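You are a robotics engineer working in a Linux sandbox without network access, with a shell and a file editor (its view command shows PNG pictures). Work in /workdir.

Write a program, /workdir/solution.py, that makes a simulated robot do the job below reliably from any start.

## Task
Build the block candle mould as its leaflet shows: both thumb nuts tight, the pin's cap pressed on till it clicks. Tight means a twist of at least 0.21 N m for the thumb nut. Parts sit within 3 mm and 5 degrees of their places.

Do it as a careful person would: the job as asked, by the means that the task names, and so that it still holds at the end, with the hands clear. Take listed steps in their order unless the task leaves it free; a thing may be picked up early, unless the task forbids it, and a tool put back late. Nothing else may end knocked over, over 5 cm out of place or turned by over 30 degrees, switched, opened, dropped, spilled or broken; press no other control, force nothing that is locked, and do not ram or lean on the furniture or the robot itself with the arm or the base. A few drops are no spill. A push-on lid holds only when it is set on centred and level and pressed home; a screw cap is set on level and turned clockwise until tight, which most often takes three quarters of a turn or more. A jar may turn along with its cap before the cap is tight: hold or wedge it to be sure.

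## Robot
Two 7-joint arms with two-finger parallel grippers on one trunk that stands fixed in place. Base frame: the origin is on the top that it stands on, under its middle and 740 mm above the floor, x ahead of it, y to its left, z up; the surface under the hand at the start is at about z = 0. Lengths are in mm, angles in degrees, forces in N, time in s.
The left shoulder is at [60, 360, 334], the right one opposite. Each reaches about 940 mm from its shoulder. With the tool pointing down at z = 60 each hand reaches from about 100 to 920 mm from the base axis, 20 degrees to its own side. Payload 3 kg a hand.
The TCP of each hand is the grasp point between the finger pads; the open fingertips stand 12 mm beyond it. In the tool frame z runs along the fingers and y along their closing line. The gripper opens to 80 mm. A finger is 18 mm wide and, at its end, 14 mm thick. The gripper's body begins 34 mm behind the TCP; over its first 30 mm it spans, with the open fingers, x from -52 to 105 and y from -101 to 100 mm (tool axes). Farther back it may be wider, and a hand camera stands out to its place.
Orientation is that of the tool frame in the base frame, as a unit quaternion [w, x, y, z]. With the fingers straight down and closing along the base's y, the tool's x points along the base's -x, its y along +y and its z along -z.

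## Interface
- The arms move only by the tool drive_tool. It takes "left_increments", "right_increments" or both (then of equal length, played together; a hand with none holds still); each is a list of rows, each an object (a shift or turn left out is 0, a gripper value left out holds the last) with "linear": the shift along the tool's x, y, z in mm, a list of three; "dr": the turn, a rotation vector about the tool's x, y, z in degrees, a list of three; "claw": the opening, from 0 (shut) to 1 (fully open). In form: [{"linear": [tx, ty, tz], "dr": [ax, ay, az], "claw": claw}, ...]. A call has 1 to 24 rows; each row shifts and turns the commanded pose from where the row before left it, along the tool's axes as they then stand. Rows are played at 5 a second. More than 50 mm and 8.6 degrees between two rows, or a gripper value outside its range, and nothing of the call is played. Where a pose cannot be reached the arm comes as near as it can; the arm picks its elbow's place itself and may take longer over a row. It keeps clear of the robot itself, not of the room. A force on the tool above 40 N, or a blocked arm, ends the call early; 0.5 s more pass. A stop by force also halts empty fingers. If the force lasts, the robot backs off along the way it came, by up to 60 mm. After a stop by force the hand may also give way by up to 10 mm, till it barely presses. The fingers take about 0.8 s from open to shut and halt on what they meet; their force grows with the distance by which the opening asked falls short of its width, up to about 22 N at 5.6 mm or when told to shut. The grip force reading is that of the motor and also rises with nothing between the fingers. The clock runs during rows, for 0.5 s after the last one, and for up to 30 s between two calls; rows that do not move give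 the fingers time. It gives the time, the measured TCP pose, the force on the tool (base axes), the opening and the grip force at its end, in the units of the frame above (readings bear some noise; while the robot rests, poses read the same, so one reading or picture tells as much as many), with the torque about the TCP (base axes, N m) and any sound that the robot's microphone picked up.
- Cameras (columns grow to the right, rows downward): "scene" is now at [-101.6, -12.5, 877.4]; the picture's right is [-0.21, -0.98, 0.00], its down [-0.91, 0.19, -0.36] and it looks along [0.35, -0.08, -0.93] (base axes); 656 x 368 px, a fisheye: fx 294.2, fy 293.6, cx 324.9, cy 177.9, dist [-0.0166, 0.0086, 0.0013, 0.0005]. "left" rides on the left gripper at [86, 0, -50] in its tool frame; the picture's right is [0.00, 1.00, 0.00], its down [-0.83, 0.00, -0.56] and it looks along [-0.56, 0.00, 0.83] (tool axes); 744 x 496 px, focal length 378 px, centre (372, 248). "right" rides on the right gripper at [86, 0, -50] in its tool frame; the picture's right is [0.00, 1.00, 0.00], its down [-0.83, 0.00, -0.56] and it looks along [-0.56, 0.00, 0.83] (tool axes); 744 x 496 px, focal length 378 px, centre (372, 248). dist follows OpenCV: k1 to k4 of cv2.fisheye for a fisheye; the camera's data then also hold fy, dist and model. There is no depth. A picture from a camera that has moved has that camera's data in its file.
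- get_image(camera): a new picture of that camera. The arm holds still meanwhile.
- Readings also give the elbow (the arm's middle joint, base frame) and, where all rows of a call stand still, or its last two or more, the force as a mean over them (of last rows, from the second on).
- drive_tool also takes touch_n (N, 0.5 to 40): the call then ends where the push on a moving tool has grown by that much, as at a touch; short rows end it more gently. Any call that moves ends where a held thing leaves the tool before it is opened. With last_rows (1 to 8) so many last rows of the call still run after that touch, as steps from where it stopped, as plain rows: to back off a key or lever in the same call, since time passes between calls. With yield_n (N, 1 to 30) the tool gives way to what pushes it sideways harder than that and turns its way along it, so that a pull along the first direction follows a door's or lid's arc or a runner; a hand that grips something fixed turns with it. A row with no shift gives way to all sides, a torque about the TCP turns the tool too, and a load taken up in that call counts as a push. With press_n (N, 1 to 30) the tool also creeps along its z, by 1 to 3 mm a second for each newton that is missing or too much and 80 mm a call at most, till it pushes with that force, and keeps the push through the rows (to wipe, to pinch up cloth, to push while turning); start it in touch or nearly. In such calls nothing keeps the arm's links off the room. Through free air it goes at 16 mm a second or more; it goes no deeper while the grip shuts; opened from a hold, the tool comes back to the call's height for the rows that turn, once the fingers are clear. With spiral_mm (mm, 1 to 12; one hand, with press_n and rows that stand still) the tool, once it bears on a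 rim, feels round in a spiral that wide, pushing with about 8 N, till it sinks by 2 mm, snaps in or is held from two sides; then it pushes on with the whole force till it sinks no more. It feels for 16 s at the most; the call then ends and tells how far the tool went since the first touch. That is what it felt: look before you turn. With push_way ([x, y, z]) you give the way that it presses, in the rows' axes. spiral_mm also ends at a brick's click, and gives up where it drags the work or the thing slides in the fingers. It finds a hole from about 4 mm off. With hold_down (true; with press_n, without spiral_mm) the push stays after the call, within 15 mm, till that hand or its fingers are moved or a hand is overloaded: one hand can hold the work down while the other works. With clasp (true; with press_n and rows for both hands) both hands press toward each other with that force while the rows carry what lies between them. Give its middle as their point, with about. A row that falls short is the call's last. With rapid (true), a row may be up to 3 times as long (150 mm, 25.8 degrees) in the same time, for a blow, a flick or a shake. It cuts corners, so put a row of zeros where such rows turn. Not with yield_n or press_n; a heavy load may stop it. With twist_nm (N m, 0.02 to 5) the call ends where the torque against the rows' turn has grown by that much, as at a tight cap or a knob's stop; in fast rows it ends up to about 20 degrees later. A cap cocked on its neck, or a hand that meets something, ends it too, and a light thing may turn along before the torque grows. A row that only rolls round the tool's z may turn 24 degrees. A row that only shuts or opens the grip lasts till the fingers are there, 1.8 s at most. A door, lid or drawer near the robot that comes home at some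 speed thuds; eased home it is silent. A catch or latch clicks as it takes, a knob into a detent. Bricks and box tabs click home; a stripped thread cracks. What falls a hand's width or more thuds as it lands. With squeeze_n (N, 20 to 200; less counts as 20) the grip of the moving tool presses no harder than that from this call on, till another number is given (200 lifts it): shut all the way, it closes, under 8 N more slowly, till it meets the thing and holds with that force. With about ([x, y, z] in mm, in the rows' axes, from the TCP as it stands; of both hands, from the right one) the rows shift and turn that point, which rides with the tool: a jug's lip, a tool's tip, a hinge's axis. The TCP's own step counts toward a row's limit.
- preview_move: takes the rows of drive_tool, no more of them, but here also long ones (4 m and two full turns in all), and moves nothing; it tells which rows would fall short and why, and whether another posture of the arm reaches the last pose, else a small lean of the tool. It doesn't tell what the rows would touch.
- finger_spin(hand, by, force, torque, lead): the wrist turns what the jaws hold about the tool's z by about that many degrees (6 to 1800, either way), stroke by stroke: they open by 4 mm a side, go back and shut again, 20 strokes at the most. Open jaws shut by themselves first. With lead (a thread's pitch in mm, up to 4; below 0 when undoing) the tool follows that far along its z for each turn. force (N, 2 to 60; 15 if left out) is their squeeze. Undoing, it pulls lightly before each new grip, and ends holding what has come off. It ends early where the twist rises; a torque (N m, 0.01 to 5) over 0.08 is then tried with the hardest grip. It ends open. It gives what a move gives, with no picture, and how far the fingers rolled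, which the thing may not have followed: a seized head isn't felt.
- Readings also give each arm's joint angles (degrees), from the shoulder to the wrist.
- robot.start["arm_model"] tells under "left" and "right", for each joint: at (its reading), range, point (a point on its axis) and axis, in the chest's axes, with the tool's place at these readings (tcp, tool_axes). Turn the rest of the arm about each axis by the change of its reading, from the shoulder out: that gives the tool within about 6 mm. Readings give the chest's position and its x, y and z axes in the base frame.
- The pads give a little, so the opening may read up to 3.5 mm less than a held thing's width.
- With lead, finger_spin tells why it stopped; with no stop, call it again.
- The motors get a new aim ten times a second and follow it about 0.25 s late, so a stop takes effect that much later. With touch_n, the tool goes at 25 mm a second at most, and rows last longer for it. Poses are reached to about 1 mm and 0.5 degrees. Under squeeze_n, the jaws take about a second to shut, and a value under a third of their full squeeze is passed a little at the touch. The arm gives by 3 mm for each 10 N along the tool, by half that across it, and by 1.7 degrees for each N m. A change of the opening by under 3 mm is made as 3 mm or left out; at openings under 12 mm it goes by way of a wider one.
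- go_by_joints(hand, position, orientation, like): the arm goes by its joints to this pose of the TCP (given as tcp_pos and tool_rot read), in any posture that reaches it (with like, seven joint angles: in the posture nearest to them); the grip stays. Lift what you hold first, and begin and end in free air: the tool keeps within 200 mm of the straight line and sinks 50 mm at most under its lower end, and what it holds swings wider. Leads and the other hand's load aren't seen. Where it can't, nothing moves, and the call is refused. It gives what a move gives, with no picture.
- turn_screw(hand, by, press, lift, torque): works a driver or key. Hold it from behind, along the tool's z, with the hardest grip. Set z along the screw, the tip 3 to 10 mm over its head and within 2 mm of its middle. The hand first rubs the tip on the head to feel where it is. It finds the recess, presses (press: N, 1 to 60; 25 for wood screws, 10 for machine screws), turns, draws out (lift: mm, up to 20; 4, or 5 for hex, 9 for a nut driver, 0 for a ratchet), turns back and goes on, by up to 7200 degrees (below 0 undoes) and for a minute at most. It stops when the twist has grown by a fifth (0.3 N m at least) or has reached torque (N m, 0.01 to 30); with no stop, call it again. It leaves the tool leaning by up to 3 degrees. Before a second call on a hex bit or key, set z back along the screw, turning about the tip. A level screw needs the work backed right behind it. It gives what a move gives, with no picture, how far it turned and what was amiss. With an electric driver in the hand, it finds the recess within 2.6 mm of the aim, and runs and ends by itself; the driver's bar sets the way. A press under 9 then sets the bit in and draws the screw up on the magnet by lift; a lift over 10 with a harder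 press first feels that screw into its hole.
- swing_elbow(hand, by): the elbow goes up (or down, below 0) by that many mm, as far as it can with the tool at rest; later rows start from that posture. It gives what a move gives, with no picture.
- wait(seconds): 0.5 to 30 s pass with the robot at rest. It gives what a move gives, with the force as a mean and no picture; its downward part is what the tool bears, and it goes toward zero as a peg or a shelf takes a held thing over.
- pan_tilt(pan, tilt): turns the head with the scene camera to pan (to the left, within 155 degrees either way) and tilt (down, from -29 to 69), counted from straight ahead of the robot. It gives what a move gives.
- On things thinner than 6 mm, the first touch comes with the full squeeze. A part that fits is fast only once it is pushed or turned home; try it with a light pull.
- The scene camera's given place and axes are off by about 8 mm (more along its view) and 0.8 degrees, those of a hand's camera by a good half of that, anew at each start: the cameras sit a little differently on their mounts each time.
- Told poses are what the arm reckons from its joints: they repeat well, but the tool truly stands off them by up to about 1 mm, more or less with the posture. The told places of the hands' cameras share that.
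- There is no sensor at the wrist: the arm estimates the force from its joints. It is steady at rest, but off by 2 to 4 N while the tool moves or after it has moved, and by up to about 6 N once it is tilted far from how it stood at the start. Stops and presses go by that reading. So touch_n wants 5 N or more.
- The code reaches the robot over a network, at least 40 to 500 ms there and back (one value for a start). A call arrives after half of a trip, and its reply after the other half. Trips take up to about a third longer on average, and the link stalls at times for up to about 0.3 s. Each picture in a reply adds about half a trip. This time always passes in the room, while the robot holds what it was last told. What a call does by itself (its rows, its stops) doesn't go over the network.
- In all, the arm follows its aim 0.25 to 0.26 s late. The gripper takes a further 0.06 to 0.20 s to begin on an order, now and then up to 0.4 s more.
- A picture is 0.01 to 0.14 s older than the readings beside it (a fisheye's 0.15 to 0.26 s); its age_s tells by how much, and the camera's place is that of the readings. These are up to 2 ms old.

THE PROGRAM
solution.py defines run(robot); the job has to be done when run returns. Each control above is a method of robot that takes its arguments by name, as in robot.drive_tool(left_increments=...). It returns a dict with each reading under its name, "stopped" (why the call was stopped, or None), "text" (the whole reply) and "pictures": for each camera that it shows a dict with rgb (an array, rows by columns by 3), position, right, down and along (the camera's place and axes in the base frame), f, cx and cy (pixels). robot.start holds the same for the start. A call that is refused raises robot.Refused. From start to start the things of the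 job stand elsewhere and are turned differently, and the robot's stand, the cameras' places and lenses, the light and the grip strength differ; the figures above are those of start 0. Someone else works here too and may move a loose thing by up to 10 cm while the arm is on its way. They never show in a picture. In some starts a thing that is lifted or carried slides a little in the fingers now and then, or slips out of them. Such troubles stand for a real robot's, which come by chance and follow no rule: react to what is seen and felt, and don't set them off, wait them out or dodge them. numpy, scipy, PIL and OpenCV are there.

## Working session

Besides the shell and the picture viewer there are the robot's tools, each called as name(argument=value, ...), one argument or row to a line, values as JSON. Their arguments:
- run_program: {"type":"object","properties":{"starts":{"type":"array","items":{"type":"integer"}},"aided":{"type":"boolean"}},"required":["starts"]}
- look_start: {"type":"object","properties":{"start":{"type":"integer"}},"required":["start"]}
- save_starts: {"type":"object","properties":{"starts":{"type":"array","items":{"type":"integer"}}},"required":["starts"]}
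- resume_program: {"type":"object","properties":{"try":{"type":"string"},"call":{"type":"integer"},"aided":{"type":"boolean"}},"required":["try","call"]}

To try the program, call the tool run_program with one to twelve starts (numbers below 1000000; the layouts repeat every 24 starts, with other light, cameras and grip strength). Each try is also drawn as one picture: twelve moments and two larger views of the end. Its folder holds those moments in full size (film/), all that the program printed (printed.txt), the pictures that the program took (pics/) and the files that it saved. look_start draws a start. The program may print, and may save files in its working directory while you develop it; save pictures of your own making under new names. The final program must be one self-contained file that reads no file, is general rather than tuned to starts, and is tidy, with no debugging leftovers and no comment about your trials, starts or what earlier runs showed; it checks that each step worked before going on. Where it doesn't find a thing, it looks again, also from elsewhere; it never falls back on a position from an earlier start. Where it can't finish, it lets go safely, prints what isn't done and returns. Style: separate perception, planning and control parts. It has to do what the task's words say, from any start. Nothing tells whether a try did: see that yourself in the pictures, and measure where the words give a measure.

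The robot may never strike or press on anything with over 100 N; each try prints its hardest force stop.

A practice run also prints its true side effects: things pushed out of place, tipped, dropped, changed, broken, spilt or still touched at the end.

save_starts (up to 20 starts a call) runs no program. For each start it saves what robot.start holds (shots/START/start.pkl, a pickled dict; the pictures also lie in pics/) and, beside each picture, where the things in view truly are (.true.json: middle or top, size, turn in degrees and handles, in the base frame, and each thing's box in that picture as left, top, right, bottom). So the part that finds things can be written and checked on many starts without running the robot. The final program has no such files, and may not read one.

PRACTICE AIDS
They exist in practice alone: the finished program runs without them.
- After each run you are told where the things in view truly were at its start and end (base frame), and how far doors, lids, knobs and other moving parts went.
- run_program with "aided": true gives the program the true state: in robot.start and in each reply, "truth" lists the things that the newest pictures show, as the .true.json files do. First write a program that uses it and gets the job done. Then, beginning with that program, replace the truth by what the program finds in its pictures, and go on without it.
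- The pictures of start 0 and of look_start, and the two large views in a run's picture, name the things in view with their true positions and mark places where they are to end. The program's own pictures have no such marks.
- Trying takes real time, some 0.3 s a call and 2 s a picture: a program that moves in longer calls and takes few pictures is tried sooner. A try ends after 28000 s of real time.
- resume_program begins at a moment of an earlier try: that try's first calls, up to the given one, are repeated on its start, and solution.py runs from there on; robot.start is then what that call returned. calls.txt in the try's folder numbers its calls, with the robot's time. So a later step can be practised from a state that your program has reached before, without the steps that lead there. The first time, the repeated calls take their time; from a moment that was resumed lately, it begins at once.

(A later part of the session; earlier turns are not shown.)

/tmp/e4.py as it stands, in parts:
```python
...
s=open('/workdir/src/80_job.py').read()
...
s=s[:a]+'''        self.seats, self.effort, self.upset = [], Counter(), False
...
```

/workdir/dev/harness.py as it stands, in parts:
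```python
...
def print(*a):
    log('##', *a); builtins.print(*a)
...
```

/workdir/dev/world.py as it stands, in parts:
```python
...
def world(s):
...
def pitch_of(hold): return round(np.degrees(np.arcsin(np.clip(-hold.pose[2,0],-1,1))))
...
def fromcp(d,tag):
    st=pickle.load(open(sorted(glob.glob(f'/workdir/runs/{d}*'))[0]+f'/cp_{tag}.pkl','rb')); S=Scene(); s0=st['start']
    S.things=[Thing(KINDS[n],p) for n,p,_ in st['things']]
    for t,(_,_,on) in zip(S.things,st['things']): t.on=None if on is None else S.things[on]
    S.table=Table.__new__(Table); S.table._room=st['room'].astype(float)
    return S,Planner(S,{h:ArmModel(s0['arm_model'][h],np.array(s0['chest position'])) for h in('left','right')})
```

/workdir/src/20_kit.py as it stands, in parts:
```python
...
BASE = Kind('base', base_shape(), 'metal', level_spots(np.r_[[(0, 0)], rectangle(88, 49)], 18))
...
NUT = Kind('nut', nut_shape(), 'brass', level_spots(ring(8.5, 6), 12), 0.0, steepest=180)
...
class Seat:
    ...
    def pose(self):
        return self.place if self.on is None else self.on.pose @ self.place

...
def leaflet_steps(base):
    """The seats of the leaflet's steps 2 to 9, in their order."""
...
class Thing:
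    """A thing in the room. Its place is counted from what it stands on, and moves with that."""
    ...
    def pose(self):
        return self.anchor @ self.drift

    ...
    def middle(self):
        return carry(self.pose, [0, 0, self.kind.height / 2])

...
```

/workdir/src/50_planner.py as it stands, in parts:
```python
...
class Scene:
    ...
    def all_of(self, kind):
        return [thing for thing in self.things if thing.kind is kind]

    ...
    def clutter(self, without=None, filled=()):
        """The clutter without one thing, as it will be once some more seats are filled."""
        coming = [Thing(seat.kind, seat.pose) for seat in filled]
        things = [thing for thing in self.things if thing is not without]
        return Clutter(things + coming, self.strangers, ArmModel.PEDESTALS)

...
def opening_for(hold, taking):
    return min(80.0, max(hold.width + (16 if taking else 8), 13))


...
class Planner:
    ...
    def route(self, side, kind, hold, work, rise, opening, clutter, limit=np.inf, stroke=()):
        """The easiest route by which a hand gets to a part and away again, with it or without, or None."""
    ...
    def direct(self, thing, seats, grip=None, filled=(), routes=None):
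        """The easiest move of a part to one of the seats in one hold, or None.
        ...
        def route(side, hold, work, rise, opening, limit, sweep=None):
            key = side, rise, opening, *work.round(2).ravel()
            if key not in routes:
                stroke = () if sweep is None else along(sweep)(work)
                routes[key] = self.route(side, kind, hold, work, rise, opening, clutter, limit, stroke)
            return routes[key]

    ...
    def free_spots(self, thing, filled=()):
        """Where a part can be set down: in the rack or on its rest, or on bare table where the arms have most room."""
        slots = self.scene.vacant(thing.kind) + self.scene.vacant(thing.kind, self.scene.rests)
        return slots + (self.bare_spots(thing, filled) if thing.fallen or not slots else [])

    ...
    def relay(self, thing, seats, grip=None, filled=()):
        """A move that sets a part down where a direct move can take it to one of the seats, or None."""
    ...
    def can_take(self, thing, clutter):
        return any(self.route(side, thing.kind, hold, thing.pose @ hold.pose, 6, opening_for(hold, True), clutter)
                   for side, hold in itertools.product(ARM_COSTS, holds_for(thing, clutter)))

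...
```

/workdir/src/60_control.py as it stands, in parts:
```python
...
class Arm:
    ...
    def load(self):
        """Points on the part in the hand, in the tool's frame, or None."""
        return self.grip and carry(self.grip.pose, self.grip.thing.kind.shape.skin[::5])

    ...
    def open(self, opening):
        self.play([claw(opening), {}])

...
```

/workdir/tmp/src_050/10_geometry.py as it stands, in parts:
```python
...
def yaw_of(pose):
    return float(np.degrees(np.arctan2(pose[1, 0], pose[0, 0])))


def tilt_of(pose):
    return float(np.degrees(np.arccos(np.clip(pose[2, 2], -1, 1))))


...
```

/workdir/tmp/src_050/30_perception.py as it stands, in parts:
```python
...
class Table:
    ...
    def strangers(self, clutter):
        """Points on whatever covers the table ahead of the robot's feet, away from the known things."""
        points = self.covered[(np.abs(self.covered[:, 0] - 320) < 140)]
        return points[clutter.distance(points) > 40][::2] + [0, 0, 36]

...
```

```bash
cd /workdir && grep -l "leant" runs/*/log.txt; grep -h "leant" runs/*/log.txt | cut -c1-420; cat src/40_arm_model*
```

```text
runs/033_start24/log.txt
runs/040_start10/log.txt
runs/052_start231/log.txt
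runs/053_start231/log.txt
runs/053_start235/log.txt
533 1266s go_by l 0  p [ 164.8 -100.2  329.7] z [ 0. -0.] F [ 0.5 -0.2  1.1] M [-0.02 -0.1  -0.08] w 17.4 [ 76 -13   1 133   0  59  71]  the right upper arm leant on something, up to 14 N
52 131s drive r 15  p [ 247.  -333.4  329.9] z [-0.71 -0.05] F [ 2.6 -0.6 -4.3] M [-0.1   0.13  0.02] w 43.2 [ 119   64 -122  148   19  118  -45]  the right upper arm leant on something, up to 10 N
125 266s drive r 16  p [ 200.9 -497.5  330. ] z [-0.12  0.71] F [ 0.3 -2.1 -0.1] M [-0.2  -0.03 -0.25] w 43.6 [  53   63 -125  148   29  126  -26]  the right upper arm leant on something, up to 7 N
128 256s drive r 16  p [ 201.1 -495.1  329.8] z [-0.12  0.7 ] F [ 1.  -2.2 -3.7] M [-0.25 -0.05 -0.33] w 43.6 [  54   64 -126  149   29  126  -25]  the right upper arm leant on something, up to 8 N
625 1176s drive r 21  p [ 262.5 -377.8   91.6] z [-0.43  0.43] F [ 0.7  0.5 -1.6] M [-0.06 -0.05 -0.07] w 17.1 [ 86  61 -86 163  67  95 -26]  the right upper arm leant on something, up to 6 N
630 1185s drive r 13  p [ 262.7 -378.2  330.1] z [-0.42  0.42] F [ 1.9 -0.2 -2.7] M [-0.1   0.23 -0.2 ] w 17.1 [  96   68 -130  151   33  122  -20]  the right upper arm leant on something, up to 7 N
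755 1436s go_by r 0  p [ 208.7 -432.8  322.6] z [-0.46  0.22] F [ 2.7 -0.5 -1.6] M [ 0.05  0.21 -0.1 ] w 17.1 [-27 -51   1 160   0 101  -1]  the right upper arm leant on something, up to 7 N
793 1506s go_by r 0  p [ 122.5 -204.5  325.4] z [ 0.18 -0.5 ] F [ 0.5 -2.1  1.5] M [0.29 0.08 0.  ] w 0.0 [ 97 -55 -10 162 -17 104 -15] stopped (right hand): the held thing left the tool; the commanded pose is now the measured one the right upper arm leant on something, up to 5 N | heard: thud


# ================================================================================================
# Planning
# ================================================================================================

class ArmModel:
    """Kinematics and rough bulk of one arm. A posture is a row of seven joint readings."""

    # Per joint: the twist and the side step from the joint before, then the step along the axis.
    LINKS = np.array([turn(x=twist) @ shift(aside, 0, along) for twist, aside, along in (
        (0, 0, 0), (-90, 0, 0), (90, 0, 316), (90, 82.5, 0), (-90, -82.5, 384), (90, 0, 0), (90, 88, 207))])
    ZERO = np.array([0, 0, 0, 0, 0, 180, 180.0])
    # Balls (x, y, z, radius) around the pedestal and each link, with the berth that the robot gives itself.
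    # The last link is the tool.
    BALLS = (
        ((7, 11, -294, 72), (-76, -5, -287, 85), (5, 4, -227, 87)),
        ((1, -2, -161, 63), (-6, -25, -119, 65), (-11, -30, -25, 60), (0, -68, 0, 64)),
        ((-2, -21, 82, 63), (-4, -41, 47, 68), (1, -102, 23, 63), (3, -160, -2, 61)),
        ((0, 0, -95, 60), (42, 35, -42, 64), (83, 55, 0, 62)),
        ((0, 0, 55, 58), (-40, 35, 30, 58), (-83, 95, 0, 58)),
        ((0, 0, -230, 56), (0, 45, -180, 44), (0, 75, -125, 36), (0, 85, -65, 38), (0, 75, 0, 52)),
        ((-8, 2, 6, 42), (31, 20, 11, 43), (85, 30, 2, 54), (88, -8, 3, 53), (75, 52, -2, 52)),
        ((-12, 4, -142, 43), (18, 5, -145, 46), (-12, 73, -112, 33), (93, 3, -67, 26), (57, -3, -89, 17),
         (-31, -1, -49, 32), (-21, 2, -83, 40), (2, -72, -98, 39), (14, 91, -83, 18),
         *((0, y, -52, 31) for y in (-82, 82)), *((0, y, z, 28) for y in (-41, 0, 41) for z in (-54, -89)),
         (0, -49, 9, 18), (0, 49, 9, 18)),
    )
    LINK_OF = np.concatenate([[k] * len(balls) for k, balls in enumerate(BALLS)])
    RADII = np.array([ball[3] for balls in BALLS for ball in balls], float)
    MAST = np.array([(-29, -10, 26, 53), (16, 11, 32, 30), (16, -11, 32, 30), (1, 0, 76, 28), (-24, -9, 84, 35),
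                     *((-17 - 0.17 * z, 0, 130 + z, 22) for z in range(0, 480, 30)),
                     *((-95, 0, z, 34) for z in range(610, 800, 45)), (-130, 0, 880, 97)], float)
    # Points on the pedestals, and on the berths round them that the robot keeps its hands out of.
    PEDESTALS = np.concatenate([points for y in (-360, 360) for points in (
        box_skin(box((-90, 78), (y - 95, y + 95), (0, 16)), 8),
        *(level_spots(ring(73 - z / 9, 80, 60, y), z) for z in range(0, 140, 8)))])
    BERTHS = np.concatenate([level_spots(ring(np.interp(z, (100, 120), (97, 75)), 100, 66, y), z)
                             for y in (-354, 354) for z in range(30, 180, 6)])

    def __init__(self, told, chest):
        self.shoulder = np.array(told['point'][0]) + chest
        self.limits = np.array(told['range'], float)
        side = np.sign(told['axis'][0][2])
        self.sense = np.array([side, 1, side, -1, side, -1, side])
        self.centres = [np.c_[np.array(balls)[:, :3], np.ones(len(balls))].T for balls in self.BALLS]
        for centres, across in zip(self.centres, (1, 1, 2, 1, 2, 1, 2, 1)):  # the left arm mirrors the right one
            centres[across] *= side

    @classmethod
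    def _link(cls, k, angles):
        spin = np.zeros(np.shape(angles) + (4, 4))
        spin[..., 0, 0] = spin[..., 1, 1] = np.cos(angles)
        spin[..., 1, 0] = np.sin(angles)
        spin[..., 0, 1] = -spin[..., 1, 0]
        spin[..., 2, 2] = spin[..., 3, 3] = 1
        return cls.LINKS[k] @ spin

    def frames(self, postures):
        """The frames of the pedestal and the seven links, for rows of postures."""
        links = self._link(slice(7), np.radians(np.atleast_2d(postures) * self.sense + self.ZERO))
        frames = np.empty((8, len(links), 4, 4))
        frames[0] = shift(*self.shoulder)
        for k in range(7):
            frames[k + 1] = frames[k] @ links[:, k]
        return frames

    def strays(self, postures, zeros):
        """How the tool stands off its told poses if the joints truly stand some degrees off their readings."""
        return np.linalg.inv(self.frames(postures)[-1]) @ self.frames(np.add(postures, zeros))[-1]

    def balls(self, postures):
        placed = [(frame @ centres)[:, :3] for frame, centres in zip(self.frames(postures), self.centres)]
        return np.concatenate(placed, axis=2).transpose(0, 2, 1)

    def postures(self, pose, spacing=2.5):
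        """The postures within the joint limits that reach a pose, for a sweep of the last joint."""
        last = np.radians(np.arange(*self.limits[6], spacing) * self.sense[6] + self.ZERO[6])
        wrist = pose @ inverse(self._link(6, last))
        seen = (inverse(wrist) @ np.r_[self.shoulder, 1])[:, :3]
        upper, lower = np.hypot(316, 82.5), np.hypot(384, 82.5)
        with np.errstate(invalid='ignore', divide='ignore'):
            bend = np.arccos(((seen ** 2).sum(1) - upper ** 2 - lower ** 2) / (2 * upper * lower))
            elbow = -bend - np.arctan2(82.5, 316) - np.arctan2(82.5, 384)
            along = inverse(self._link(3, np.nan_to_num(elbow)) @ self._link(4, 0.0)) @ [0, 0, -316, 1]
            roll = np.arcsin(seen[:, 2] / along[:, 0])
        found = []
        for fifth in (roll, np.pi - roll):
            sixth = (np.arctan2(along[:, 2], along[:, 0] * np.cos(fifth))
                     - np.arctan2(seen[:, 1], seen[:, 0]))
            forearm = self._link(3, elbow) @ self._link(4, fifth) @ self._link(5, sixth)
            ball = wrist[:, :3, :3] @ forearm[:, :3, :3].transpose(0, 2, 1)
            for sign in (1, -1):
                found.append(np.c_[np.arctan2(sign * ball[:, 1, 2], sign * ball[:, 0, 2]),
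                                   sign * np.arccos(np.clip(ball[:, 2, 2], -1, 1)),
                                   np.arctan2(sign * ball[:, 2, 1], -sign * ball[:, 2, 0]),
                                   elbow, fifth, sixth, last])
        middle = self.limits.mean(axis=1)
        found = (np.degrees(np.concatenate(found)) - self.ZERO) * self.sense
        found = (found - middle + 180) % 360 - 180 + middle
        return found[self.slack(found).min(axis=1) >= 0]

    def jacobians(self, postures):
        """The tool's poses, and how they move with each joint: mm per radian, and radians times 200."""
        frames = self.frames(postures)[1:]
        axes, levers = frames[..., :3, 2].T * self.sense, (frames[-1, :, :3, 3] - frames[..., :3, 3]).T
        moves = axes[[1, 2, 0]] * levers[[2, 0, 1]] - axes[[2, 0, 1]] * levers[[1, 2, 0]]
        return frames[-1], np.concatenate([moves, 200 * axes]).transpose(1, 0, 2)

    def follow(self, postures, poses):
        """The postures that lead through close poses with the least motion; not a number where none does."""
        chain = []
        for pose in poses:
            for _ in range(2):
                now, jacobians = self.jacobians(np.where(np.isnan(postures), 0, postures))
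                spin = pose[:3, :3] @ now[:, :3, :3].transpose(0, 2, 1)
                spin = (spin - spin.transpose(0, 2, 1))[:, [2, 0, 1], [1, 2, 0]]
                error = np.hstack([pose[:3, 3] - now[:, :3, 3], 100 * spin])
                across = jacobians.transpose(0, 2, 1)
                change = across @ np.linalg.solve(jacobians @ across + np.eye(6), error[..., None])
                postures = postures + np.degrees(change[..., 0])
            postures = np.where(np.abs(error).max(axis=1, keepdims=True) < 5, postures, np.nan)
            chain.append(postures)
        return np.array(chain)

    def slack(self, postures):
        """How far each joint is from its nearer limit."""
        return np.minimum(postures - self.limits[:, 0], self.limits[:, 1] - postures)

    @staticmethod
    def _gap(centres, radii, others, other_radii):
        squares = (centres ** 2).sum(axis=2)[:, :, None] + (others ** 2).sum(axis=2)[:, None]
        spans = np.sqrt(np.abs(squares - 2 * centres @ others.transpose(0, 2, 1)))
        return (spans - (radii[:, None] + other_radii)).reshape(len(spans), -1).min(axis=1)

    def own_gap(self, balls):
        """The least gap between the far links and the arm's own near links or the mast."""
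        far, near = np.arange(len(self.RADII)) >= np.argmax(self.LINK_OF == 5) + 2, self.LINK_OF <= 2
        moving = self.LINK_OF >= 3
        return np.minimum(self._gap(balls[:, far], self.RADII[far], balls[:, near], self.RADII[near]),
                          self._gap(balls[:, moving], self.RADII[moving], self.MAST[None, :, :3], self.MAST[:, 3]))

    def gap_to_arm(self, balls, other):
        return self._gap(balls, self.RADII, other, self.RADII)
```

```bash
cd /workdir && cat runs/04[0-9]*/log.txt runs/05*/log.txt | grep -E "^[0-9]+ [0-9]+s " | sed -E 's/.* w [0-9.]+ (\[[^]]*\])? ?//' | sed -E 's/[0-9]+(\.[0-9]+)?/N/g' | sort | uniq -c | sort -rn | cut -c1-260 | head -50
```

```text
  24204  
    846  stops so far: N, the hardest at N N
    245 stopped in row N (right hand): the force on the tool changed by as much as was asked; the commanded pose now lies on the row's line, as far along as the tool got 
    106 stopped in row N (right hand): the torque grew by the amount asked; the commanded pose is now the measured one 
     84 stopped in row N (right hand): the force on the tool changed by as much as was asked; the commanded pose now lies on the row's line, as far along as the tool got stopped in row N (right hand): the force on the tool changed by as much as was asked; the 
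     38 stopped in row N (left hand): the force on the tool changed by as much as was asked; the commanded pose now lies on the row's line, as far along as the tool got 
     34 stopped in row N (right hand): the force on the tool passed its limit at N N (the readings are from after the stop); the commanded pose is now the measured one 
     27  heard: snap
     18 stopped in row N (right hand): the held thing left the tool; the commanded pose is now the measured one 
     18 stopped in row N (left hand): the torque grew by the amount asked; the commanded pose is now the measured one 
     13 stopped in row N (right hand): the force on the tool changed by as much as was asked; the commanded pose now lies on the row's line, as far along as the tool got stops so far: N, the hardest at N N | stopped in row N (right hand): the force on the tool
     12  heard: thud
      7 stopped in row N (left hand): the force on the tool changed by as much as was asked; the commanded pose now lies on the row's line, as far along as the tool got stopped in row N (left hand): the force on the tool changed by as much as was asked; the co
      6 stopped (right hand): the held thing left the tool; the commanded pose is now the measured one heard: thud
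      6  the right upper arm leant on something, up to N N
      5 stopped in row N (right hand): the held thing left the tool; the commanded pose is now the measured one stopped in row N (right hand): the held thing left the tool; the commanded pose is now the measured one
      3 stopped in row N (left hand): the held thing left the tool; the commanded pose is now the measured one 
      3 stopped in row N (left hand): the force on the tool changed by as much as was asked; the commanded pose now lies on the row's line, as far along as the tool got stops so far: N, the hardest at N N | stopped in row N (left hand): the force on the tool c
      3  heard: thud, thud
      2 stopped in row N (right hand): the held thing left the tool; the commanded pose is now the measured one heard: thud
      2 stopped in row N (right hand): the force on the tool passed its limit at N N (the readings are from after the stop); the commanded pose is now the measured one stops so far: N, the hardest at N N | stopped in row N (right hand): the force on the tool p
      2 stopped in row N (right hand): it sank and bears again, or is held from two sides; the commanded pose is now the measured one the right tool went since the first touch: [-N, N, -N]
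      2 stopped in row N (right hand): it sank and bears again, or is held from two sides; the commanded pose is now the measured one the right tool went since the first touch: [-N, -N, -N] | stopped in row N (right hand): it sank and bears again, or is held f
      2  the right tool went since the first touch: [N, -N, -N]
      2  heard: snap | stops so far: N, the hardest at N N
      1 stopped in row N (right hand): the held thing left the tool; the commanded pose is now the measured one stops so far: N, the hardest at N N | stopped in row N (right hand): the held thing left the tool; the commanded pose is now the measured one
      1 stopped in row N (right hand): the held thing left the tool; the commanded pose is now the measured one heard: thud | stopped in row N (right hand): the held thing left the tool; the commanded pose is now the measured one
      1 stopped in row N (right hand): it sank and bears again, or is held from two sides; the commanded pose is now the measured one the right tool went since the first touch: [N, N, -N]
      1 stopped in row N (right hand): it sank and bears again, or is held from two sides; the commanded pose is now the measured one the right tool went since the first touch: [N, -N, -N]
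      1 stopped in row N (right hand): it sank and bears again, or is held from two sides; the commanded pose is now the measured one the right tool went since the first touch: [-N, -N, -N]
      1 stopped in row N (left hand): the held thing left the tool; the commanded pose is now the measured one heard: thud
      1 stopped in row N (left hand): it sank and bears again, or is held from two sides; the commanded pose is now the measured one the left tool went since the first touch: [-N, N, -N] | stopped in row N (left hand): it sank and bears again, or is held from 
      1 stopped (right hand): the held thing left the tool; the commanded pose is now the measured one the right upper arm leant on something, up to N N | heard: thud
      1 stopped (right hand): the held thing left the tool; the commanded pose is now the measured one heard: thud, thud | stopped (right hand): the held thing left the tool; the commanded pose is now the measured one
      1 stopped (right hand): the held thing left the tool; the commanded pose is now the measured one heard: thud | stopped (right hand): the held thing left the tool; the commanded pose is now the measured one
      1  heard: thud, thud, thud
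```

```bash
cd /workdir && n=$(grep -n "search nut \[ 232" runs/053_start235/log.txt | cut -d: -f1); tail -n +$n runs/053_start235/log.txt | grep -v "^[0-9]\|   track" | cut -c1-200; ls runs/053_start235/cp*; cat dev/world.py dev/t_case.py
```

```text
search nut [ 232.1 -443.1   -0.    -0.     0.    -0. ] 0.56
  SLID [-2.74 -0.27  4.55  1.02 -5.67 -1.25]
  SEEK nut [  63.  -434.3   18.1  109.3   -4.8    4.9] 0.34 None [0.33, 0.34, 0.34, 0.35]
  SLID [ 2.27  0.09  0.23  0.58 -7.62 -0.1 ]
  SEEK nut [ 252.9 -421.4    0.5   -0.     0.     0. ] 0.11 None [0.09, 0.1, 0.11, 0.11]
  SEEK nut [ 344.9 -196.4   30.9   50.8   77.2   92.4] 0.25 None [0.2, 0.24, 0.25, 0.25]
## Trouble: the right arm was stopped: stopped (right hand): the held thing left the tool; the commanded pose is now the measured one.
## The bar is no longer in the fingers.
  SEEK nut [ 232.  -444.3    0.3    4.7   14.7  162.3] 0.97 None [0.96, 0.97, 0.97, 0.97]
## The nut is found 40 mm from where it was thought to be, tilted by 0 degrees.
  SEEK bar [ 179.4 -196.7   -0.1    2.4    1.5   70.3] 1.0 None [0.04, 1.0]
## The bar is found 57 mm from where it was thought to be, tilted by 0 degrees.
MOVE bar left at [14. -0. 13.] lean 0 drop 0 cost 2.2 to [ 350.14 -124.79  117.68] base
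  gripped 17.1
  probe short -0.2
  probe short 0.8
  down -0.6
  sits [ 0.63 -0.76 -0.04 -0.   -0.11  0.06]
=== checkpoint 11 call 877
MOVE nut right at [ 0.  0. 15.] lean 0 drop 0 cost 0.0 to [ 417.68 -162.47  131.63] base
  gripped 26.9
  SLID [ 0.05  0.14 -0.3   0.12  0.12 -0.  ]
  probe short 0.2
  down -0.0
  sits [-0.06  0.09 -0.12  0.03  0.03  0.  ]
=== checkpoint 12 call 915
## Trouble: neither arm has a way to take the nut to its place.
## Trouble: neither arm has a way to take the nut to its place.
## Trouble: neither arm has a way to take the nut to its place.
=== checkpoint 12 call 933
ACCESS right 0 0.1
  gauge 6.01
  stroke {} None 25.2 2 60
  gauge 5.78
=== checkpoint t12 call 950
MOVE cap left at [ 0.  0. 14.] lean 0 drop 0 cost 2.6 to [ 348.94 -123.89  136.31] base
  gripped 16.8
  probe short -0.5
  down 1.8
  sits [-0.87 -0.5   0.23  0.   -0.05 -0.  ]
=== checkpoint t14 call 1000
## Not done: the nut is not in its place.
cpu 837 wall 2656 clock 1976
runs/053_start235/cp_0.pkl
runs/053_start235/cp_1.pkl
runs/053_start235/cp_10.pkl
runs/053_start235/cp_11.pkl
runs/053_start235/cp_12.pkl
runs/053_start235/cp_2.pkl
runs/053_start235/cp_3.pkl
runs/053_start235/cp_4.pkl
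runs/053_start235/cp_5.pkl
runs/053_start235/cp_6.pkl
runs/053_start235/cp_7.pkl
runs/053_start235/cp_8.pkl
runs/053_start235/cp_9.pkl
runs/053_start235/cp_survey.pkl
runs/053_start235/cp_t12.pkl
runs/053_start235/cp_t14.pkl
exec(open('/workdir/dev/env.py').read())
LL=pickle.load(open('/workdir/dev/layouts.pkl','rb'))
def world(s):
    L=LL[s]; S=Scene(); st=pickle.load(open(f'/workdir/shots/{s}/start.pkl','rb'))
    M={h:ArmModel(st['arm_model'][h],np.array(st['chest position'])) for h in('left','right')}
    for n,k in {'mould base':BASE,'top frame':FRAME,'centring bar':BAR,'mould pad':PAD,'thumb nut':NUT,'pin cap':CAP}.items():
        for e in L[n]: S.things.append(Thing(k,upright(*e[:2],0,e[3])@k.rest))
    for e in L['mould leaflet']+L.get('puzzle leaflet',[(L['mould leaflet'][0][0],L['mould leaflet'][0][1]+560,0,-90)]): S.things.append(Thing(LEAFLET,upright(*e[:2],0,e[3])@shift(y=-96)@LEAFLET.rest))
    P=np.array(L['corner post']); rack=Thing(RACK,upright(*P[:,:2].mean(0),0,P[0,3])@shift(26.5,-78.5)); S.things.append(rack)
    for i,sl in enumerate(rack_slots(rack)):
        if i<5 or i in(5,7,10,12): S.things.append(Thing(sl.kind,sl.place,rack))
    S.table=Table([mkview(pickle.load(open(rundir(s)+f'/{o}.pkl','rb'))[0]) for o in('o1','o2')])
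    return S,Planner(S,M)
def pitch_of(hold): return round(np.degrees(np.arcsin(np.clip(-hold.pose[2,0],-1,1))))
KINDS = {k.name: k for k in (BASE, RACK, REST, LEAFLET, PAD, PIN, POST, FLUTED_WALL, SMOOTH_WALL, FRAME, BAR, NUT, CAP)}
def fromcp(d,tag):
    st=pickle.load(open(sorted(glob.glob(f'/workdir/runs/{d}*'))[0]+f'/cp_{tag}.pkl','rb')); S=Scene(); s0=st['start']
    S.things=[Thing(KINDS[n],p) for n,p,_ in st['things']]
    for t,(_,_,on) in zip(S.things,st['things']): t.on=None if on is None else S.things[on]
    S.table=Table.__new__(Table); S.table._room=st['room'].astype(float)
    return S,Planner(S,{h:ArmModel(s0['arm_model'][h],np.array(s0['chest position'])) for h in('left','right')})
# t_case.py case ... : plans cached replay cases (run:kind:back) or t_fall cases (kind/n) to the end
exec(open('/workdir/dev/t_map.py').read())
for a in sys.argv[1:]:
    if ':' in a: S,P,th,seat=cached(a)
    else: s,S,P,th,seat,steps=case(KINDS[a.split('/')[0]],int(a.split('/')[1]))
    kind=th.kind; out=f'{a} {th.middle.round()} tilt {tilt_of(th.pose):.0f}:'; t=time.time()
    for k in range(7):
        m=P.move([th],[seat])
        if not m:
            t0=time.time(); d=P.drag(th)
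            if not d: out+=f' NONE({time.time()-t0:.0f}s)'; break
            out+=f' DRAG{d[0][:2].round()}{d[1][1].side[0]}{tilt_of(d[1][1].work@FINGERS_DOWN):.0f}({d[1][1].cost:.0f},{time.time()-t0:.0f}s)'; p=shift(*d[0])@th.pose
            th.put(settle(kind,p,90) if 45<tilt_of(p)<135 and kind is not PIN else p); continue
        pose=m.seat.pose@m.twin
        out+=f" {m.bring.side[0]}{[round(np.degrees(np.arcsin(np.clip(r.work[2,0],-1,1)))) for r in (m.fetch,m.bring)]}({m.cost:.0f})>{m.seat.on.kind.name if m.seat.on else 'table'}"
        if m.seat is seat: break
        th.put(settle(kind,pose,m.seat.tilt) if m.seat.tilt else upright(*pose[:2,3],0,20) if m.seat.tilt==0 else m.seat.pose if m.seat.on else pose,m.seat.on)
    print(out,f'{time.time()-t:.0f}s',flush=True)
```

```bash
cd /workdir && cat > tmp/q2.py <<'EOF'
exec(open('/workdir/dev/world.py').read())
S,P=fromcp('053_start235','12')
st=pickle.load(open('/workdir/runs/053_start235/cp_12.pkl','rb')); S.strangers=st['strangers'].astype(float)
base=S.all_of(BASE)[0]; seats=leaflet_steps(base)
for seat,(k,t) in zip(seats,st['seats']): seat.part=None if k is None else S.things[k]
print([(t.kind.name,t.middle.round(), round(tilt_of(t.pose),1)) for t in S.things if t.on is None])
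nut=[t for t in S.all_of(NUT) if t.on is None][0]
print(len(S.strangers), S.strangers[np.linalg.norm(S.strangers[:,:2]-nut.middle[:2],axis=1)<200][::10])
t=time.time(); print('can_take',P.can_take(nut,S.clutter(nut)),time.time()-t)
m=P.direct(nut,[seats[13]]); print('direct',m and m.cost,time.time()-t)
m=P.relay(nut,[seats[13]]); print('relay',m and m.cost,time.time()-t)
print([s.pose[:3,3].round() for s in P.free_spots(nut)])
for sp in P.free_spots(nut):
    n2=Thing(NUT,sp.pose); m=P.direct(n2,[seats[13]]); m1=P.direct(nut,[sp]); print(sp.pose[:2,3], m and m.cost, m1 and m1.cost)
EOF
OMP_NUM_THREADS=1 python3 tmp/q2.py
```

```text
Still running in the background as job /tmp/bash_jobs.1000/33bf176f9ff8 (pid 23765).
```

```bash
cat /tmp/bash_jobs.1000/33bf176f9ff8/stdout /tmp/bash_jobs.1000/33bf176f9ff8/stderr; top -bn1 | head -12
```

```text
top - 02:27:51 up 1 day,  2:04,  0 users,  load average: 1.02, 0.93, 0.78
Tasks: 82 total, 2 running, 80 sleep, 0 d-sleep, 0 stopped, 0 zombie
%Cpu(s): 51.2 us,  0.0 sy,  0.0 ni, 48.8 id,  0.0 wa,  0.0 hi,  0.0 si,  0.0 st 
MiB Mem :   3984.7 total,   3429.9 free,    467.6 used,    366.8 buff/cache     
MiB Swap:      0.0 total,      0.0 free,      0.0 used.   3517.1 avail Mem 

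  PID USER      PR  NI    VIRT    RES    SHR S  %CPU  %MEM     TIME+ COMMAND
23768 agent     20   0  420588 106748  53900 R  99.0   2.6   9:42.18 python3.13
    1 root      10 -10   69932  16624  10128 S   0.0   0.4   7:25.00 process_a+
    2 root      20   0       0      0      0 S   0.0   0.0   0:00.02 kthreadd
    3 root      20   0       0      0      0 S   0.0   0.0   0:00.00 pool_work+
    4 root       0 -20       0      0      0 I   0.0   0.0   0:00.00 kworker/R+
```

```bash
cd /workdir && kill -- -$(cat /tmp/bash_jobs.1000/33bf176f9ff8/pid); cat > tmp/q2.py <<'EOF'
exec(open('/workdir/dev/world.py').read())
S,P=fromcp('053_start235','12')
st=pickle.load(open('/workdir/runs/053_start235/cp_12.pkl','rb')); S.strangers=st['strangers'].astype(float)
base=S.all_of(BASE)[0]; seats=leaflet_steps(base)
for seat,(k,t) in zip(seats,st['seats']): seat.part=None if k is None else S.things[k]
print([(t.kind.name,t.middle.round(), round(tilt_of(t.pose),1)) for t in S.things if t.on is None])
nut=[t for t in S.all_of(NUT) if t.on is None][0]
print(len(S.strangers), S.strangers[np.linalg.norm(S.strangers[:,:2]-nut.middle[:2],axis=1)<200][::10])
cl=S.clutter(nut)
t=time.time(); print('can_take',P.can_take(nut,cl),time.time()-t)
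for side in ('right','left'):
    ok=[]
    for h in NUT.holds:
        r=P.route(side,NUT,h,nut.pose@h.pose,6 if h.rough else 25,opening_for(h,True),cl)
        if r: ok.append((pitch_of(h),round(yaw_of(h.pose)),h.rough,round(r.cost,1)))
    print(side,len(ok),ok[:30],time.time()-t)
print([s.pose[:3,3].round() for s in P.free_spots(nut)])
for sp in P.free_spots(nut)[:2]:
    n2=Thing(NUT,sp.pose); m=P.direct(n2,[seats[13]]); print(sp.pose[:2,3], m and m.cost,time.time()-t)
EOF
OMP_NUM_THREADS=1 timeout 400 python3 -u tmp/q2.py
```

```text
[('base', array([ 349., -124.,   69.]), 0.0), ('rack', array([226., 100.,   9.]), 0.0), ('nut', array([ 232., -444.,    7.]), 0.0), ('cap', array([ 261., -289.,    7.]), 0.0), ('rest', array([ 376., -347.,    6.]), 0.0), ('leaflet', array([ 594., -141.,  132.]), 27.0), ('leaflet', array([578., 489., 132.]), 27.1)]
2276 [[ 183. -528.   36.]
 [ 183. -468.   36.]
 [ 186. -477.   36.]
 [ 189. -483.   36.]
 [ 192. -489.   36.]
 [ 195. -495.   36.]
 [ 198. -501.   36.]
 [ 201. -507.   36.]
 [ 204. -513.   36.]
 [ 207. -519.   36.]
 [ 210. -522.   36.]
 [ 210. -462.   36.]
 [ 213. -468.   36.]
 [ 216. -474.   36.]
 [ 219. -477.   36.]
 [ 222. -480.   36.]
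 [ 225. -483.   36.]
 [ 228. -486.   36.]
 [ 231. -489.   36.]
 [ 234. -489.   36.]
 [ 237. -486.   36.]
 [ 240. -489.   36.]
 [ 243. -486.   36.]
 [ 246. -480.   36.]
 [ 249. -477.   36.]
 [ 252. -471.   36.]
 [ 258. -513.   36.]
 [ 261. -501.   36.]
 [ 264. -489.   36.]
 [ 267. -480.   36.]
 [ 270. -471.   36.]
 [ 276. -513.   36.]
 [ 279. -504.   36.]
 [ 282. -495.   36.]
 [ 285. -486.   36.]
 [ 288. -474.   36.]
 [ 294. -501.   36.]
 [ 297. -480.   36.]
 [ 303. -489.   36.]
 [ 309. -495.   36.]
 [ 315. -495.   36.]
 [ 321. -492.   36.]
 [ 327. -495.   36.]
 [ 333. -495.   36.]
 [ 339. -498.   36.]
 [ 345. -495.   36.]
 [ 351. -501.   36.]
 [ 354. -477.   36.]
 [ 360. -498.   36.]
 [ 363. -480.   36.]
 [ 366. -462.   36.]
 [ 372. -486.   36.]
 [ 378. -501.   36.]
 [ 381. -474.   36.]
 [ 390. -498.   36.]
 [ 396. -495.   36.]
 [ 402. -483.   36.]
 [ 411. -492.   36.]
 [ 417. -480.   36.]
 [ 426. -489.   36.]]
can_take False 3.493036985397339
right 0 [] 5.260413408279419
left 0 [] 6.8602049350738525
[array([460.,  40.,   0.]), array([140., -60.,   0.]), array([440., -20.,   0.]), array([440., 100.,   0.]), array([200., -40.,   0.]), array([ 500., -420.,    0.]), array([ 460., -260.,    0.]), array([ 160., -120.,    0.])]
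[460.  40.] 0.6134115287896633 7.4804675579071045
[140. -60.] 1.2947038781124682 8.943978071212769
```

```bash
cd /workdir && ls runs/053_start235/v*.png | sort -V | head -4; cat src/30_perception* | sed -n 255,483p
```

```text
runs/053_start235/v6.png
runs/053_start235/v9.png
runs/053_start235/v12.png
runs/053_start235/v16.png


def find_again(views, shape, pose, slack, wide_slack, blockers):
    """Tracks a shape that should not have moved. Gives the sighting and whether it clearly did move."""
    steady = track(views, shape, pose, slack, blockers)
    if steady.support < 0.85:
        moved = track(views, shape, pose, wide_slack, blockers)
        if moved.support > steady.support + 0.15:
            return moved, True
    return steady, False


class Grip:
    """A part in a hand, and what the hand's pictures show of how it sits there."""
    FIRM, SLID = (0.2, 0.6, 0.2, 0.5, 0.1, 0.5), (0.6, 0.6, 1, 0.5, 1.5, 0.5)  # slacks in the tool's axes

    def __init__(self, side, thing, hold, pose, opening):
        self.side, self.thing, self.planned, self.opening = side, thing, hold, opening
        squared = as_step(pose @ hold.pose) * [1, 0, 1, 0, 1, 0]  # the pads centre the part and square it up
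        self.pose = self.anchor = nudge(squared) @ inverse(hold.pose)
        self.stops = 0  # how often the part has stopped above its place
        self.squash = np.diag([1, opening / hold.width if thing.kind is PAD else 1, 1, 1])

    @property
    def hold(self):
        if self.planned.rough or is_near(self.planned.pose, inverse(self.pose), 1.5, 1.5):
            return self.planned
        return Hold(inverse(self.pose), self.planned.width)

    def watch(self, view):
        """Fits the part to a picture of its hand. Gives the picture for looking past the part."""
        shape, frame = self.thing.kind.shape, view.tool @ self.squash
        steady = track([view], shape, frame @ self.anchor, self.FIRM, (), view.tool)
        seen = self.slipped(view, steady) or steady
        if seen.support > 0.4:
            self.pose = inverse(frame) @ seen.pose
            self.pose[:3, :3] = Rotation.from_matrix(self.pose[:3, :3]).as_matrix()
            if seen is not steady:
                log('  SLID', as_step(self.pose @ inverse(self.anchor)))
                self.anchor = self.pose
        return view.past(view.tool @ self.pose, shape.solids)

    def slipped(self, view, steady):
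        """A sighting of the part slid down or swung between the pads, if that fits a picture clearly better."""
        shape, hinge, skin = self.thing.kind.shape, view.tool[:3, 1], carry(self.anchor, self.thing.kind.shape.skin)
        down = unit(hinge[2] * hinge - UP + 0.01 * view.tool[:3, 2])
        depth = np.clip(14 - skin[np.abs(skin[:, 0]) < 12, 2].min(initial=4), 0, 26)
        steps = lattice(1, 4, 0, 26)
        steps = steps[(steps[:, 2] >= -7) & (steps[:, 2] <= depth)]
        shifts = steps @ [np.cross(hinge, down), hinge, down]
        oddness = 0.012 * np.abs(steps[:, 0]) + np.maximum(0.002 * steps[:, 2], -0.012 * steps[:, 2])
        template, trials = Template([view], shape, shift(*down * depth / 3) @ steady.pose, 1.4, (), 160), []
        for swing in lattice(min(np.degrees(1.4 / np.linalg.norm(skin, axis=1).max()), 3), 32)[:, 0]:
            swung, odd = view.tool @ turn(y=swing) @ inverse(view.tool) @ steady.pose, oddness + 0.002 * abs(swing)
            merit = template.merit(swung, shifts) - odd
            trials += [(merit[k], np.r_[steps[k], swing / 2], shift(*shifts[k]) @ swung, odd[k])
                       for k in np.argsort(-merit)[:3]]

        def worth(seen):
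            return (seen.support * min(1, seen.points / 40) + template.merit(seen.pose, np.zeros((1, 3)))[0]) / 2

        best, most, tried = None, worth(steady) + 0.04, []
        for _, step, start, odd in sorted(trials, key=lambda trial: -trial[0]):
            if len(tried) < 5 and all(np.abs(step - other).max() > 2 for other in tried):
                tried.append(step)
                seen = fit([view], shape, start, view.tool, self.SLID, (), (3, 2, 1.5, 1.5))
                if worth(seen) - odd > most:
                    best, most = seen, worth(seen) - odd
        return best


def calibration(views, poses, strays):
    """What lets the poses of a thing on the table agree best in several pictures.

    Gives the camera's place on the tool, the errors of the joints' zeros, and the scatter that is left.
    Strays gives, for such errors, how the tool stood off its told pose in each picture.
    """
    def misses(steps):
        mount, pose = views[0].mount @ nudge(steps[:6]), poses[0] @ nudge(steps[6:12])
        return np.array([as_step(inverse(pose) @ view.tool @ stray @ mount @ inverse(view.camera) @ seen)
                         for view, stray, seen in zip(views, strays(steps[12:]), poses)])

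    def weighed(steps):
        off_table = (poses[0] @ nudge(steps[6:12]))[2, [0, 1, 3]]
        return np.r_[(misses(steps) / [0.25, 0.25, 0.35, 0.15, 0.15, 0.05]).ravel(), off_table / [0.001, 0.001, 0.3],
                     steps[:6] / [5, 5, 5, 0.35, 0.35, 0.35], steps[12:] / 0.1]

    steps = least_squares(weighed, np.zeros(19), loss='soft_l1').x
    return views[0].mount @ nudge(steps[:6]), steps[12:], float(np.sqrt(np.mean(misses(steps)[:, :3] ** 2)))


def credit(views, kind, seen, share=0.0):
    """A sighting with its support lessened where the paint is wrong, or less than a share of the thing shows."""
    facing = sum(len(kind.shape.seen_from(carry(inverse(seen.pose), view.eye))[0]) for view in views)
    seen.support *= min(1, seen.points / max(30, share * facing)) * (1 + paint_merit(views, kind, seen.pose)[0]) / 2
    return seen


def fullest(kind, sightings):
    """The best sighting or, where a thing shows alike either way up, the one there that explains most edges."""
    best = best_of(sightings)
    middle = Thing(kind, best.pose).middle
    rivals = [seen for seen in sightings if np.linalg.norm(Thing(kind, seen.pose).middle - middle) < 8]
    return max(rivals, key=lambda seen: seen.support * seen.points ** 0.15, default=best)


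def attitudes(kind, yaw, step, spin_step):
    """Turns about its middle, some steps apart, that cover all the ways in which a thing can lie."""
    for tilt in np.linspace(0, kind.steepest, round(kind.steepest / step) + 1):
        sine = np.sin(np.radians(tilt))
        span = 360 if sine > 0.01 else kind.period
        spins = np.linspace(0, kind.period, max(1, round(kind.period * sine / spin_step)), endpoint=False)
        for swing in np.linspace(-span / 2, span / 2, max(1, round(span / step)), endpoint=False):
            for spin in spins:
                yield turn(z=yaw + swing) @ turn(x=tilt) @ turn(z=spin) @ shift(z=-kind.height / 2)


class Ground:
    """The heights of the known things around a point of the table."""
    GRAIN, CELLS, WINDOW = 2.0, 300, 175

    def __init__(self, middle, supports):
        self.middle, heights = middle, np.zeros(self.CELLS ** 2, np.float32)
        self.corner = middle - self.GRAIN * self.CELLS / 2
        for pose, solids in supports:
            points = carry(pose, np.concatenate([box_skin(solid, 0.7 * self.GRAIN) for solid in solids]))
            points = points[np.abs(points - middle)[:, :2].max(axis=1) < self.GRAIN * (self.CELLS / 2 - 1)]
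            np.maximum.at(heights, self._cells(points - self.corner), points[:, 2])
        self.heights = cv2.erode(heights.reshape(self.CELLS, -1), np.ones((3, 3)))

    def _cells(self, steps):
        return np.round(steps[:, :2] / self.GRAIN).astype(int) @ [self.CELLS, 1]

    def resting(self, shape, pose, shifts):
        """Level shifts, each raised till the shape just rests on the ground."""
        skin = carry(pose, shape.skin)
        skin = skin[np.argsort(skin[:, 2])]
        underside = skin[np.unique(skin[:, :2] // 6 @ [1, 1000], return_index=True)[1]]
        cells = self._cells(underside - self.corner)[:, None] + self._cells(shifts)
        rises = self.heights.take(cells, mode='clip') - np.float32(underside[:, 2:])
        return np.c_[shifts[:, :2], rises.max(axis=0)]

    def find(self, views, kind, shape, yaw, blockers):
        """Sightings of a thing that lies anyhow on this ground, the likeliest first."""
        reach = np.hypot(kind.girth, kind.height / 2)
        grain = np.clip(reach / 8, 3, 6)
        step, spin_step = np.minimum(np.degrees(1.5 * grain / np.array([reach, kind.girth])), 30)
        window, column, trials = lattice(grain, self.WINDOW, self.WINDOW, 0), np.outer(np.arange(2, 150, 4), UP), []
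        tint = np.mean([view.sample(view.painted(kind.paint), column + self.middle, window) for view in views], axis=0)
        window = window[cKDTree(window[tint.max(axis=1) > 0.45]).query(window)[0] < reach]
        for pose in (shift(*self.middle) @ pose for pose in attitudes(kind, yaw, step, spin_step)):
            shifts = self.resting(kind.shape, pose, window)
            trials.append((pose, shifts[paint_merit(views, kind, pose, shifts) >= 0.4]))
        trials = [(pose, lattice(grain / 2, *[grain / 2] * 3))
                  for pose in likely_poses(views, shape, trials, grain, (), 999, 36)[:120]]
        lean, spin = step / 2 if kind.steepest else 0.05, spin_step / 2 if kind.period else 0.01
        slack = np.array([*[grain / 2] * 3, lean, lean, spin])
        for pose in likely_poses(views, shape, trials, 0.7 * grain, blockers)[:16]:
            seen = track(views, shape, pose, slack, blockers, pose @ shift(z=kind.height / 2))
            gap = abs(self.resting(kind.shape, seen.pose, np.zeros((1, 3)))[0, 2])
            seen.support *= 1 - np.clip(gap - 1, 0, 5) / 20
            yield seen


class Table:
    """Where pictures from above show the table top bare, and where something covers it."""
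    GRAIN, CORNER, CELLS = 3.0, np.array([-90.0, -870.0]), (250, 460)

    def __init__(self, views):
        self.views = views
        grid = np.dstack([np.indices(self.CELLS).transpose(1, 2, 0) * self.GRAIN + self.CORNER,
                          np.zeros(self.CELLS)])
        before_robot = (np.abs(grid[..., :2] - [280, -80]) < [200, 380]).all(axis=2)
        bare = np.zeros(self.CELLS, np.uint8)
        for view in views:
            cells = view.cells(grid)
            tint = np.log(cv2.blur(view.rgb, (3, 3))[cells] + 1) @ [[-0.5, 0.5], [1, 0], [-0.5, -0.5]]
            seen = ~view.blind[cells]
            sample = tint[seen & before_robot]
            green, warm = np.median(sample[sample[:, 0] > np.percentile(sample[:, 0], 45)], axis=0)
            bare |= seen & (np.abs(tint - [1.3 * green, warm]) < [0.78 * green, 0.07]).all(axis=2)
        _, labels, stats, _ = cv2.connectedComponentsWithStats(cv2.morphologyEx(bare, cv2.MORPH_OPEN, np.ones((3, 3))))
        bare = np.uint8((labels > 0) & (stats[labels, cv2.CC_STAT_AREA] > 1000))
        top = cv2.fillConvexPoly(np.zeros_like(bare), cv2.convexHull(cv2.findNonZero(bare)), 1)
        self.points, self.covered = grid[top > 0], grid[top > bare]
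        self._room = cv2.distanceTransform(bare, cv2.DIST_L2, 5) * self.GRAIN

    def room(self, points):
        """How far the table is bare around each point."""
        cells = np.clip((points[..., :2] - self.CORNER) / self.GRAIN + 0.5, 0, np.subtract(self.CELLS, 1)).astype(int)
        return self._room[cells[..., 0], cells[..., 1]]

    def strangers(self, clutter):
        """Points on whatever covers the table ahead of the robot's feet, away from the known things."""
        points = self.covered[(np.abs(self.covered[:, 0] - 320) < 140)]
        return points[clutter.distance(points) > 40][::2] + [0, 0, 36]

    def find(self, kind, blockers, where=None, yaws=None):
        """Sightings of a kind that lies by itself on the table, best first."""
        grain = self.GRAIN * (2 if np.ptp(kind.shape.corners, axis=0).max() > 150 else 1)
        small = kind.girth < 20  # such a thing may pass for bare table, whose colour it mirrors
        where, trials = (self.points if small else self.covered) if where is None else where, []
        where = where[((where[:, :2] - self.CORNER) % grain == 0).all(axis=1)]
        rest = shift(*-carry(kind.rest, kind.spots[0])[:2]) @ kind.rest
        step = np.degrees(1.5 * grain / np.linalg.norm(carry(rest, kind.shape.skin)[:, :2], axis=1).max())
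        for yaw in np.arange(*(yaws or (0, kind.period or 1)), step):
            pose, shifts = turn(z=yaw) @ rest, where
            for spot in () if small else carry(pose, kind.spots):
                shifts = shifts[self.room(shifts + spot) <= 2 * self.GRAIN]
            shifts = shifts[self._apartness(kind, pose, shifts) >= 0.3]
            trials.append((pose, shifts[paint_merit(self.views, kind, pose, shifts) >= 0.45]))
        found = []
        for pose in likely_poses(self.views, kind.shape, trials, grain, blockers)[:8]:
            seen = credit(self.views, kind, fit(self.views, kind.shape, pose, shift(*pose[:3, 3]), LYING, blockers))
            alone = self._apartness(kind, seen.pose)[0]
            seen.support *= min(1, 0.5 + alone) if kind.girth > 40 else min(1, 0.06 + alone) ** 2
            found.append(seen)
        return sorted(found, key=lambda seen: -seen.support)

    def _apartness(self, kind, pose, shifts=np.zeros((1, 3))):
        """The share of a band around a thing in which the table is bare."""
        corners = carry(pose, kind.shape.corners)[:, :2].astype(np.float32)
        middle, size, angle = cv2.minAreaRect(corners)
        band = cv2.boxPoints((middle, np.add(size, 18), angle))
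        sides = np.roll(band, -1, axis=0) - band
        counts = np.round(16 * np.linalg.norm(sides, axis=1) / np.linalg.norm(sides, axis=1).sum())
        band = np.concatenate([corner + np.outer(np.arange(0.5, count) / count, side)
                               for corner, side, count in zip(band, sides, counts)])
        return (self.room(band + shifts[:, None, :2]) > 0).mean(axis=1)
```

View /workdir/runs/053_start235/v6.png

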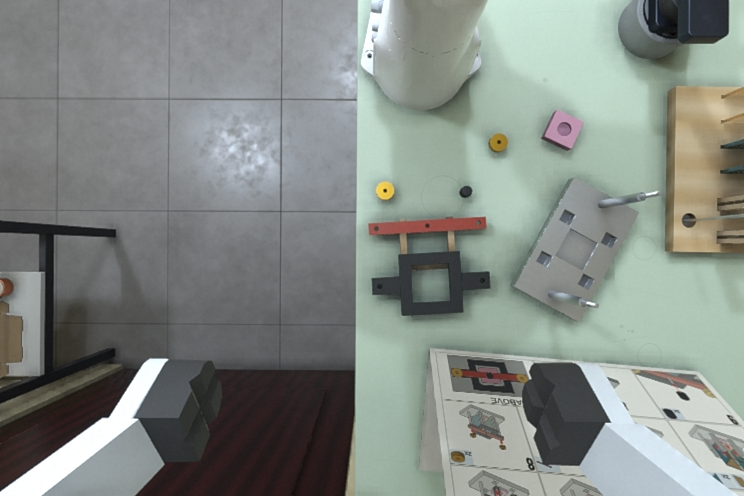

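```bash
cd /workdir && cat > tmp/q3.py <<'EOF'
import pickle,glob,numpy as np,cv2
fs=sorted(glob.glob('/workdir/runs/04[08]*/cp_survey.pkl')+glob.glob('/workdir/runs/05[23]*/cp_survey.pkl'))
ims=[]
for f in fs:
    st=pickle.load(open(f,'rb'))
    if 'strangers' not in st: continue
    im=np.dstack([(st['room']>0)*120]*3).astype(np.uint8)
    c=((st['strangers'][:,:2]-[-90,-870])/3).astype(int)
    im[c[:,0],c[:,1]]=(0,0,255)
    for n,p,on in st['things']:
        if on is None: cv2.circle(im,tuple(int(v) for v in ((p[:2,3]-[-90,-870])/3)[::-1]),3,(0,255,0),-1)
    im=np.ascontiguousarray(im[::-1,::-1]); cv2.putText(im,f.split('/')[-2],(5,20),0,0.6,(255,255,255),1); ims.append(cv2.resize(im,None,fx=0.68,fy=0.68,interpolation=cv2.INTER_AREA))
print(len(ims)); ims=ims[-35:]
while len(ims)%5: ims.append(ims[0]*0)
cv2.imwrite('/workdir/tmp/m.png',np.vstack([np.hstack(ims[i:i+5]) for i in range(0,len(ims),5)]))
EOF
python3 tmp/q3.py
```

```text
34
```

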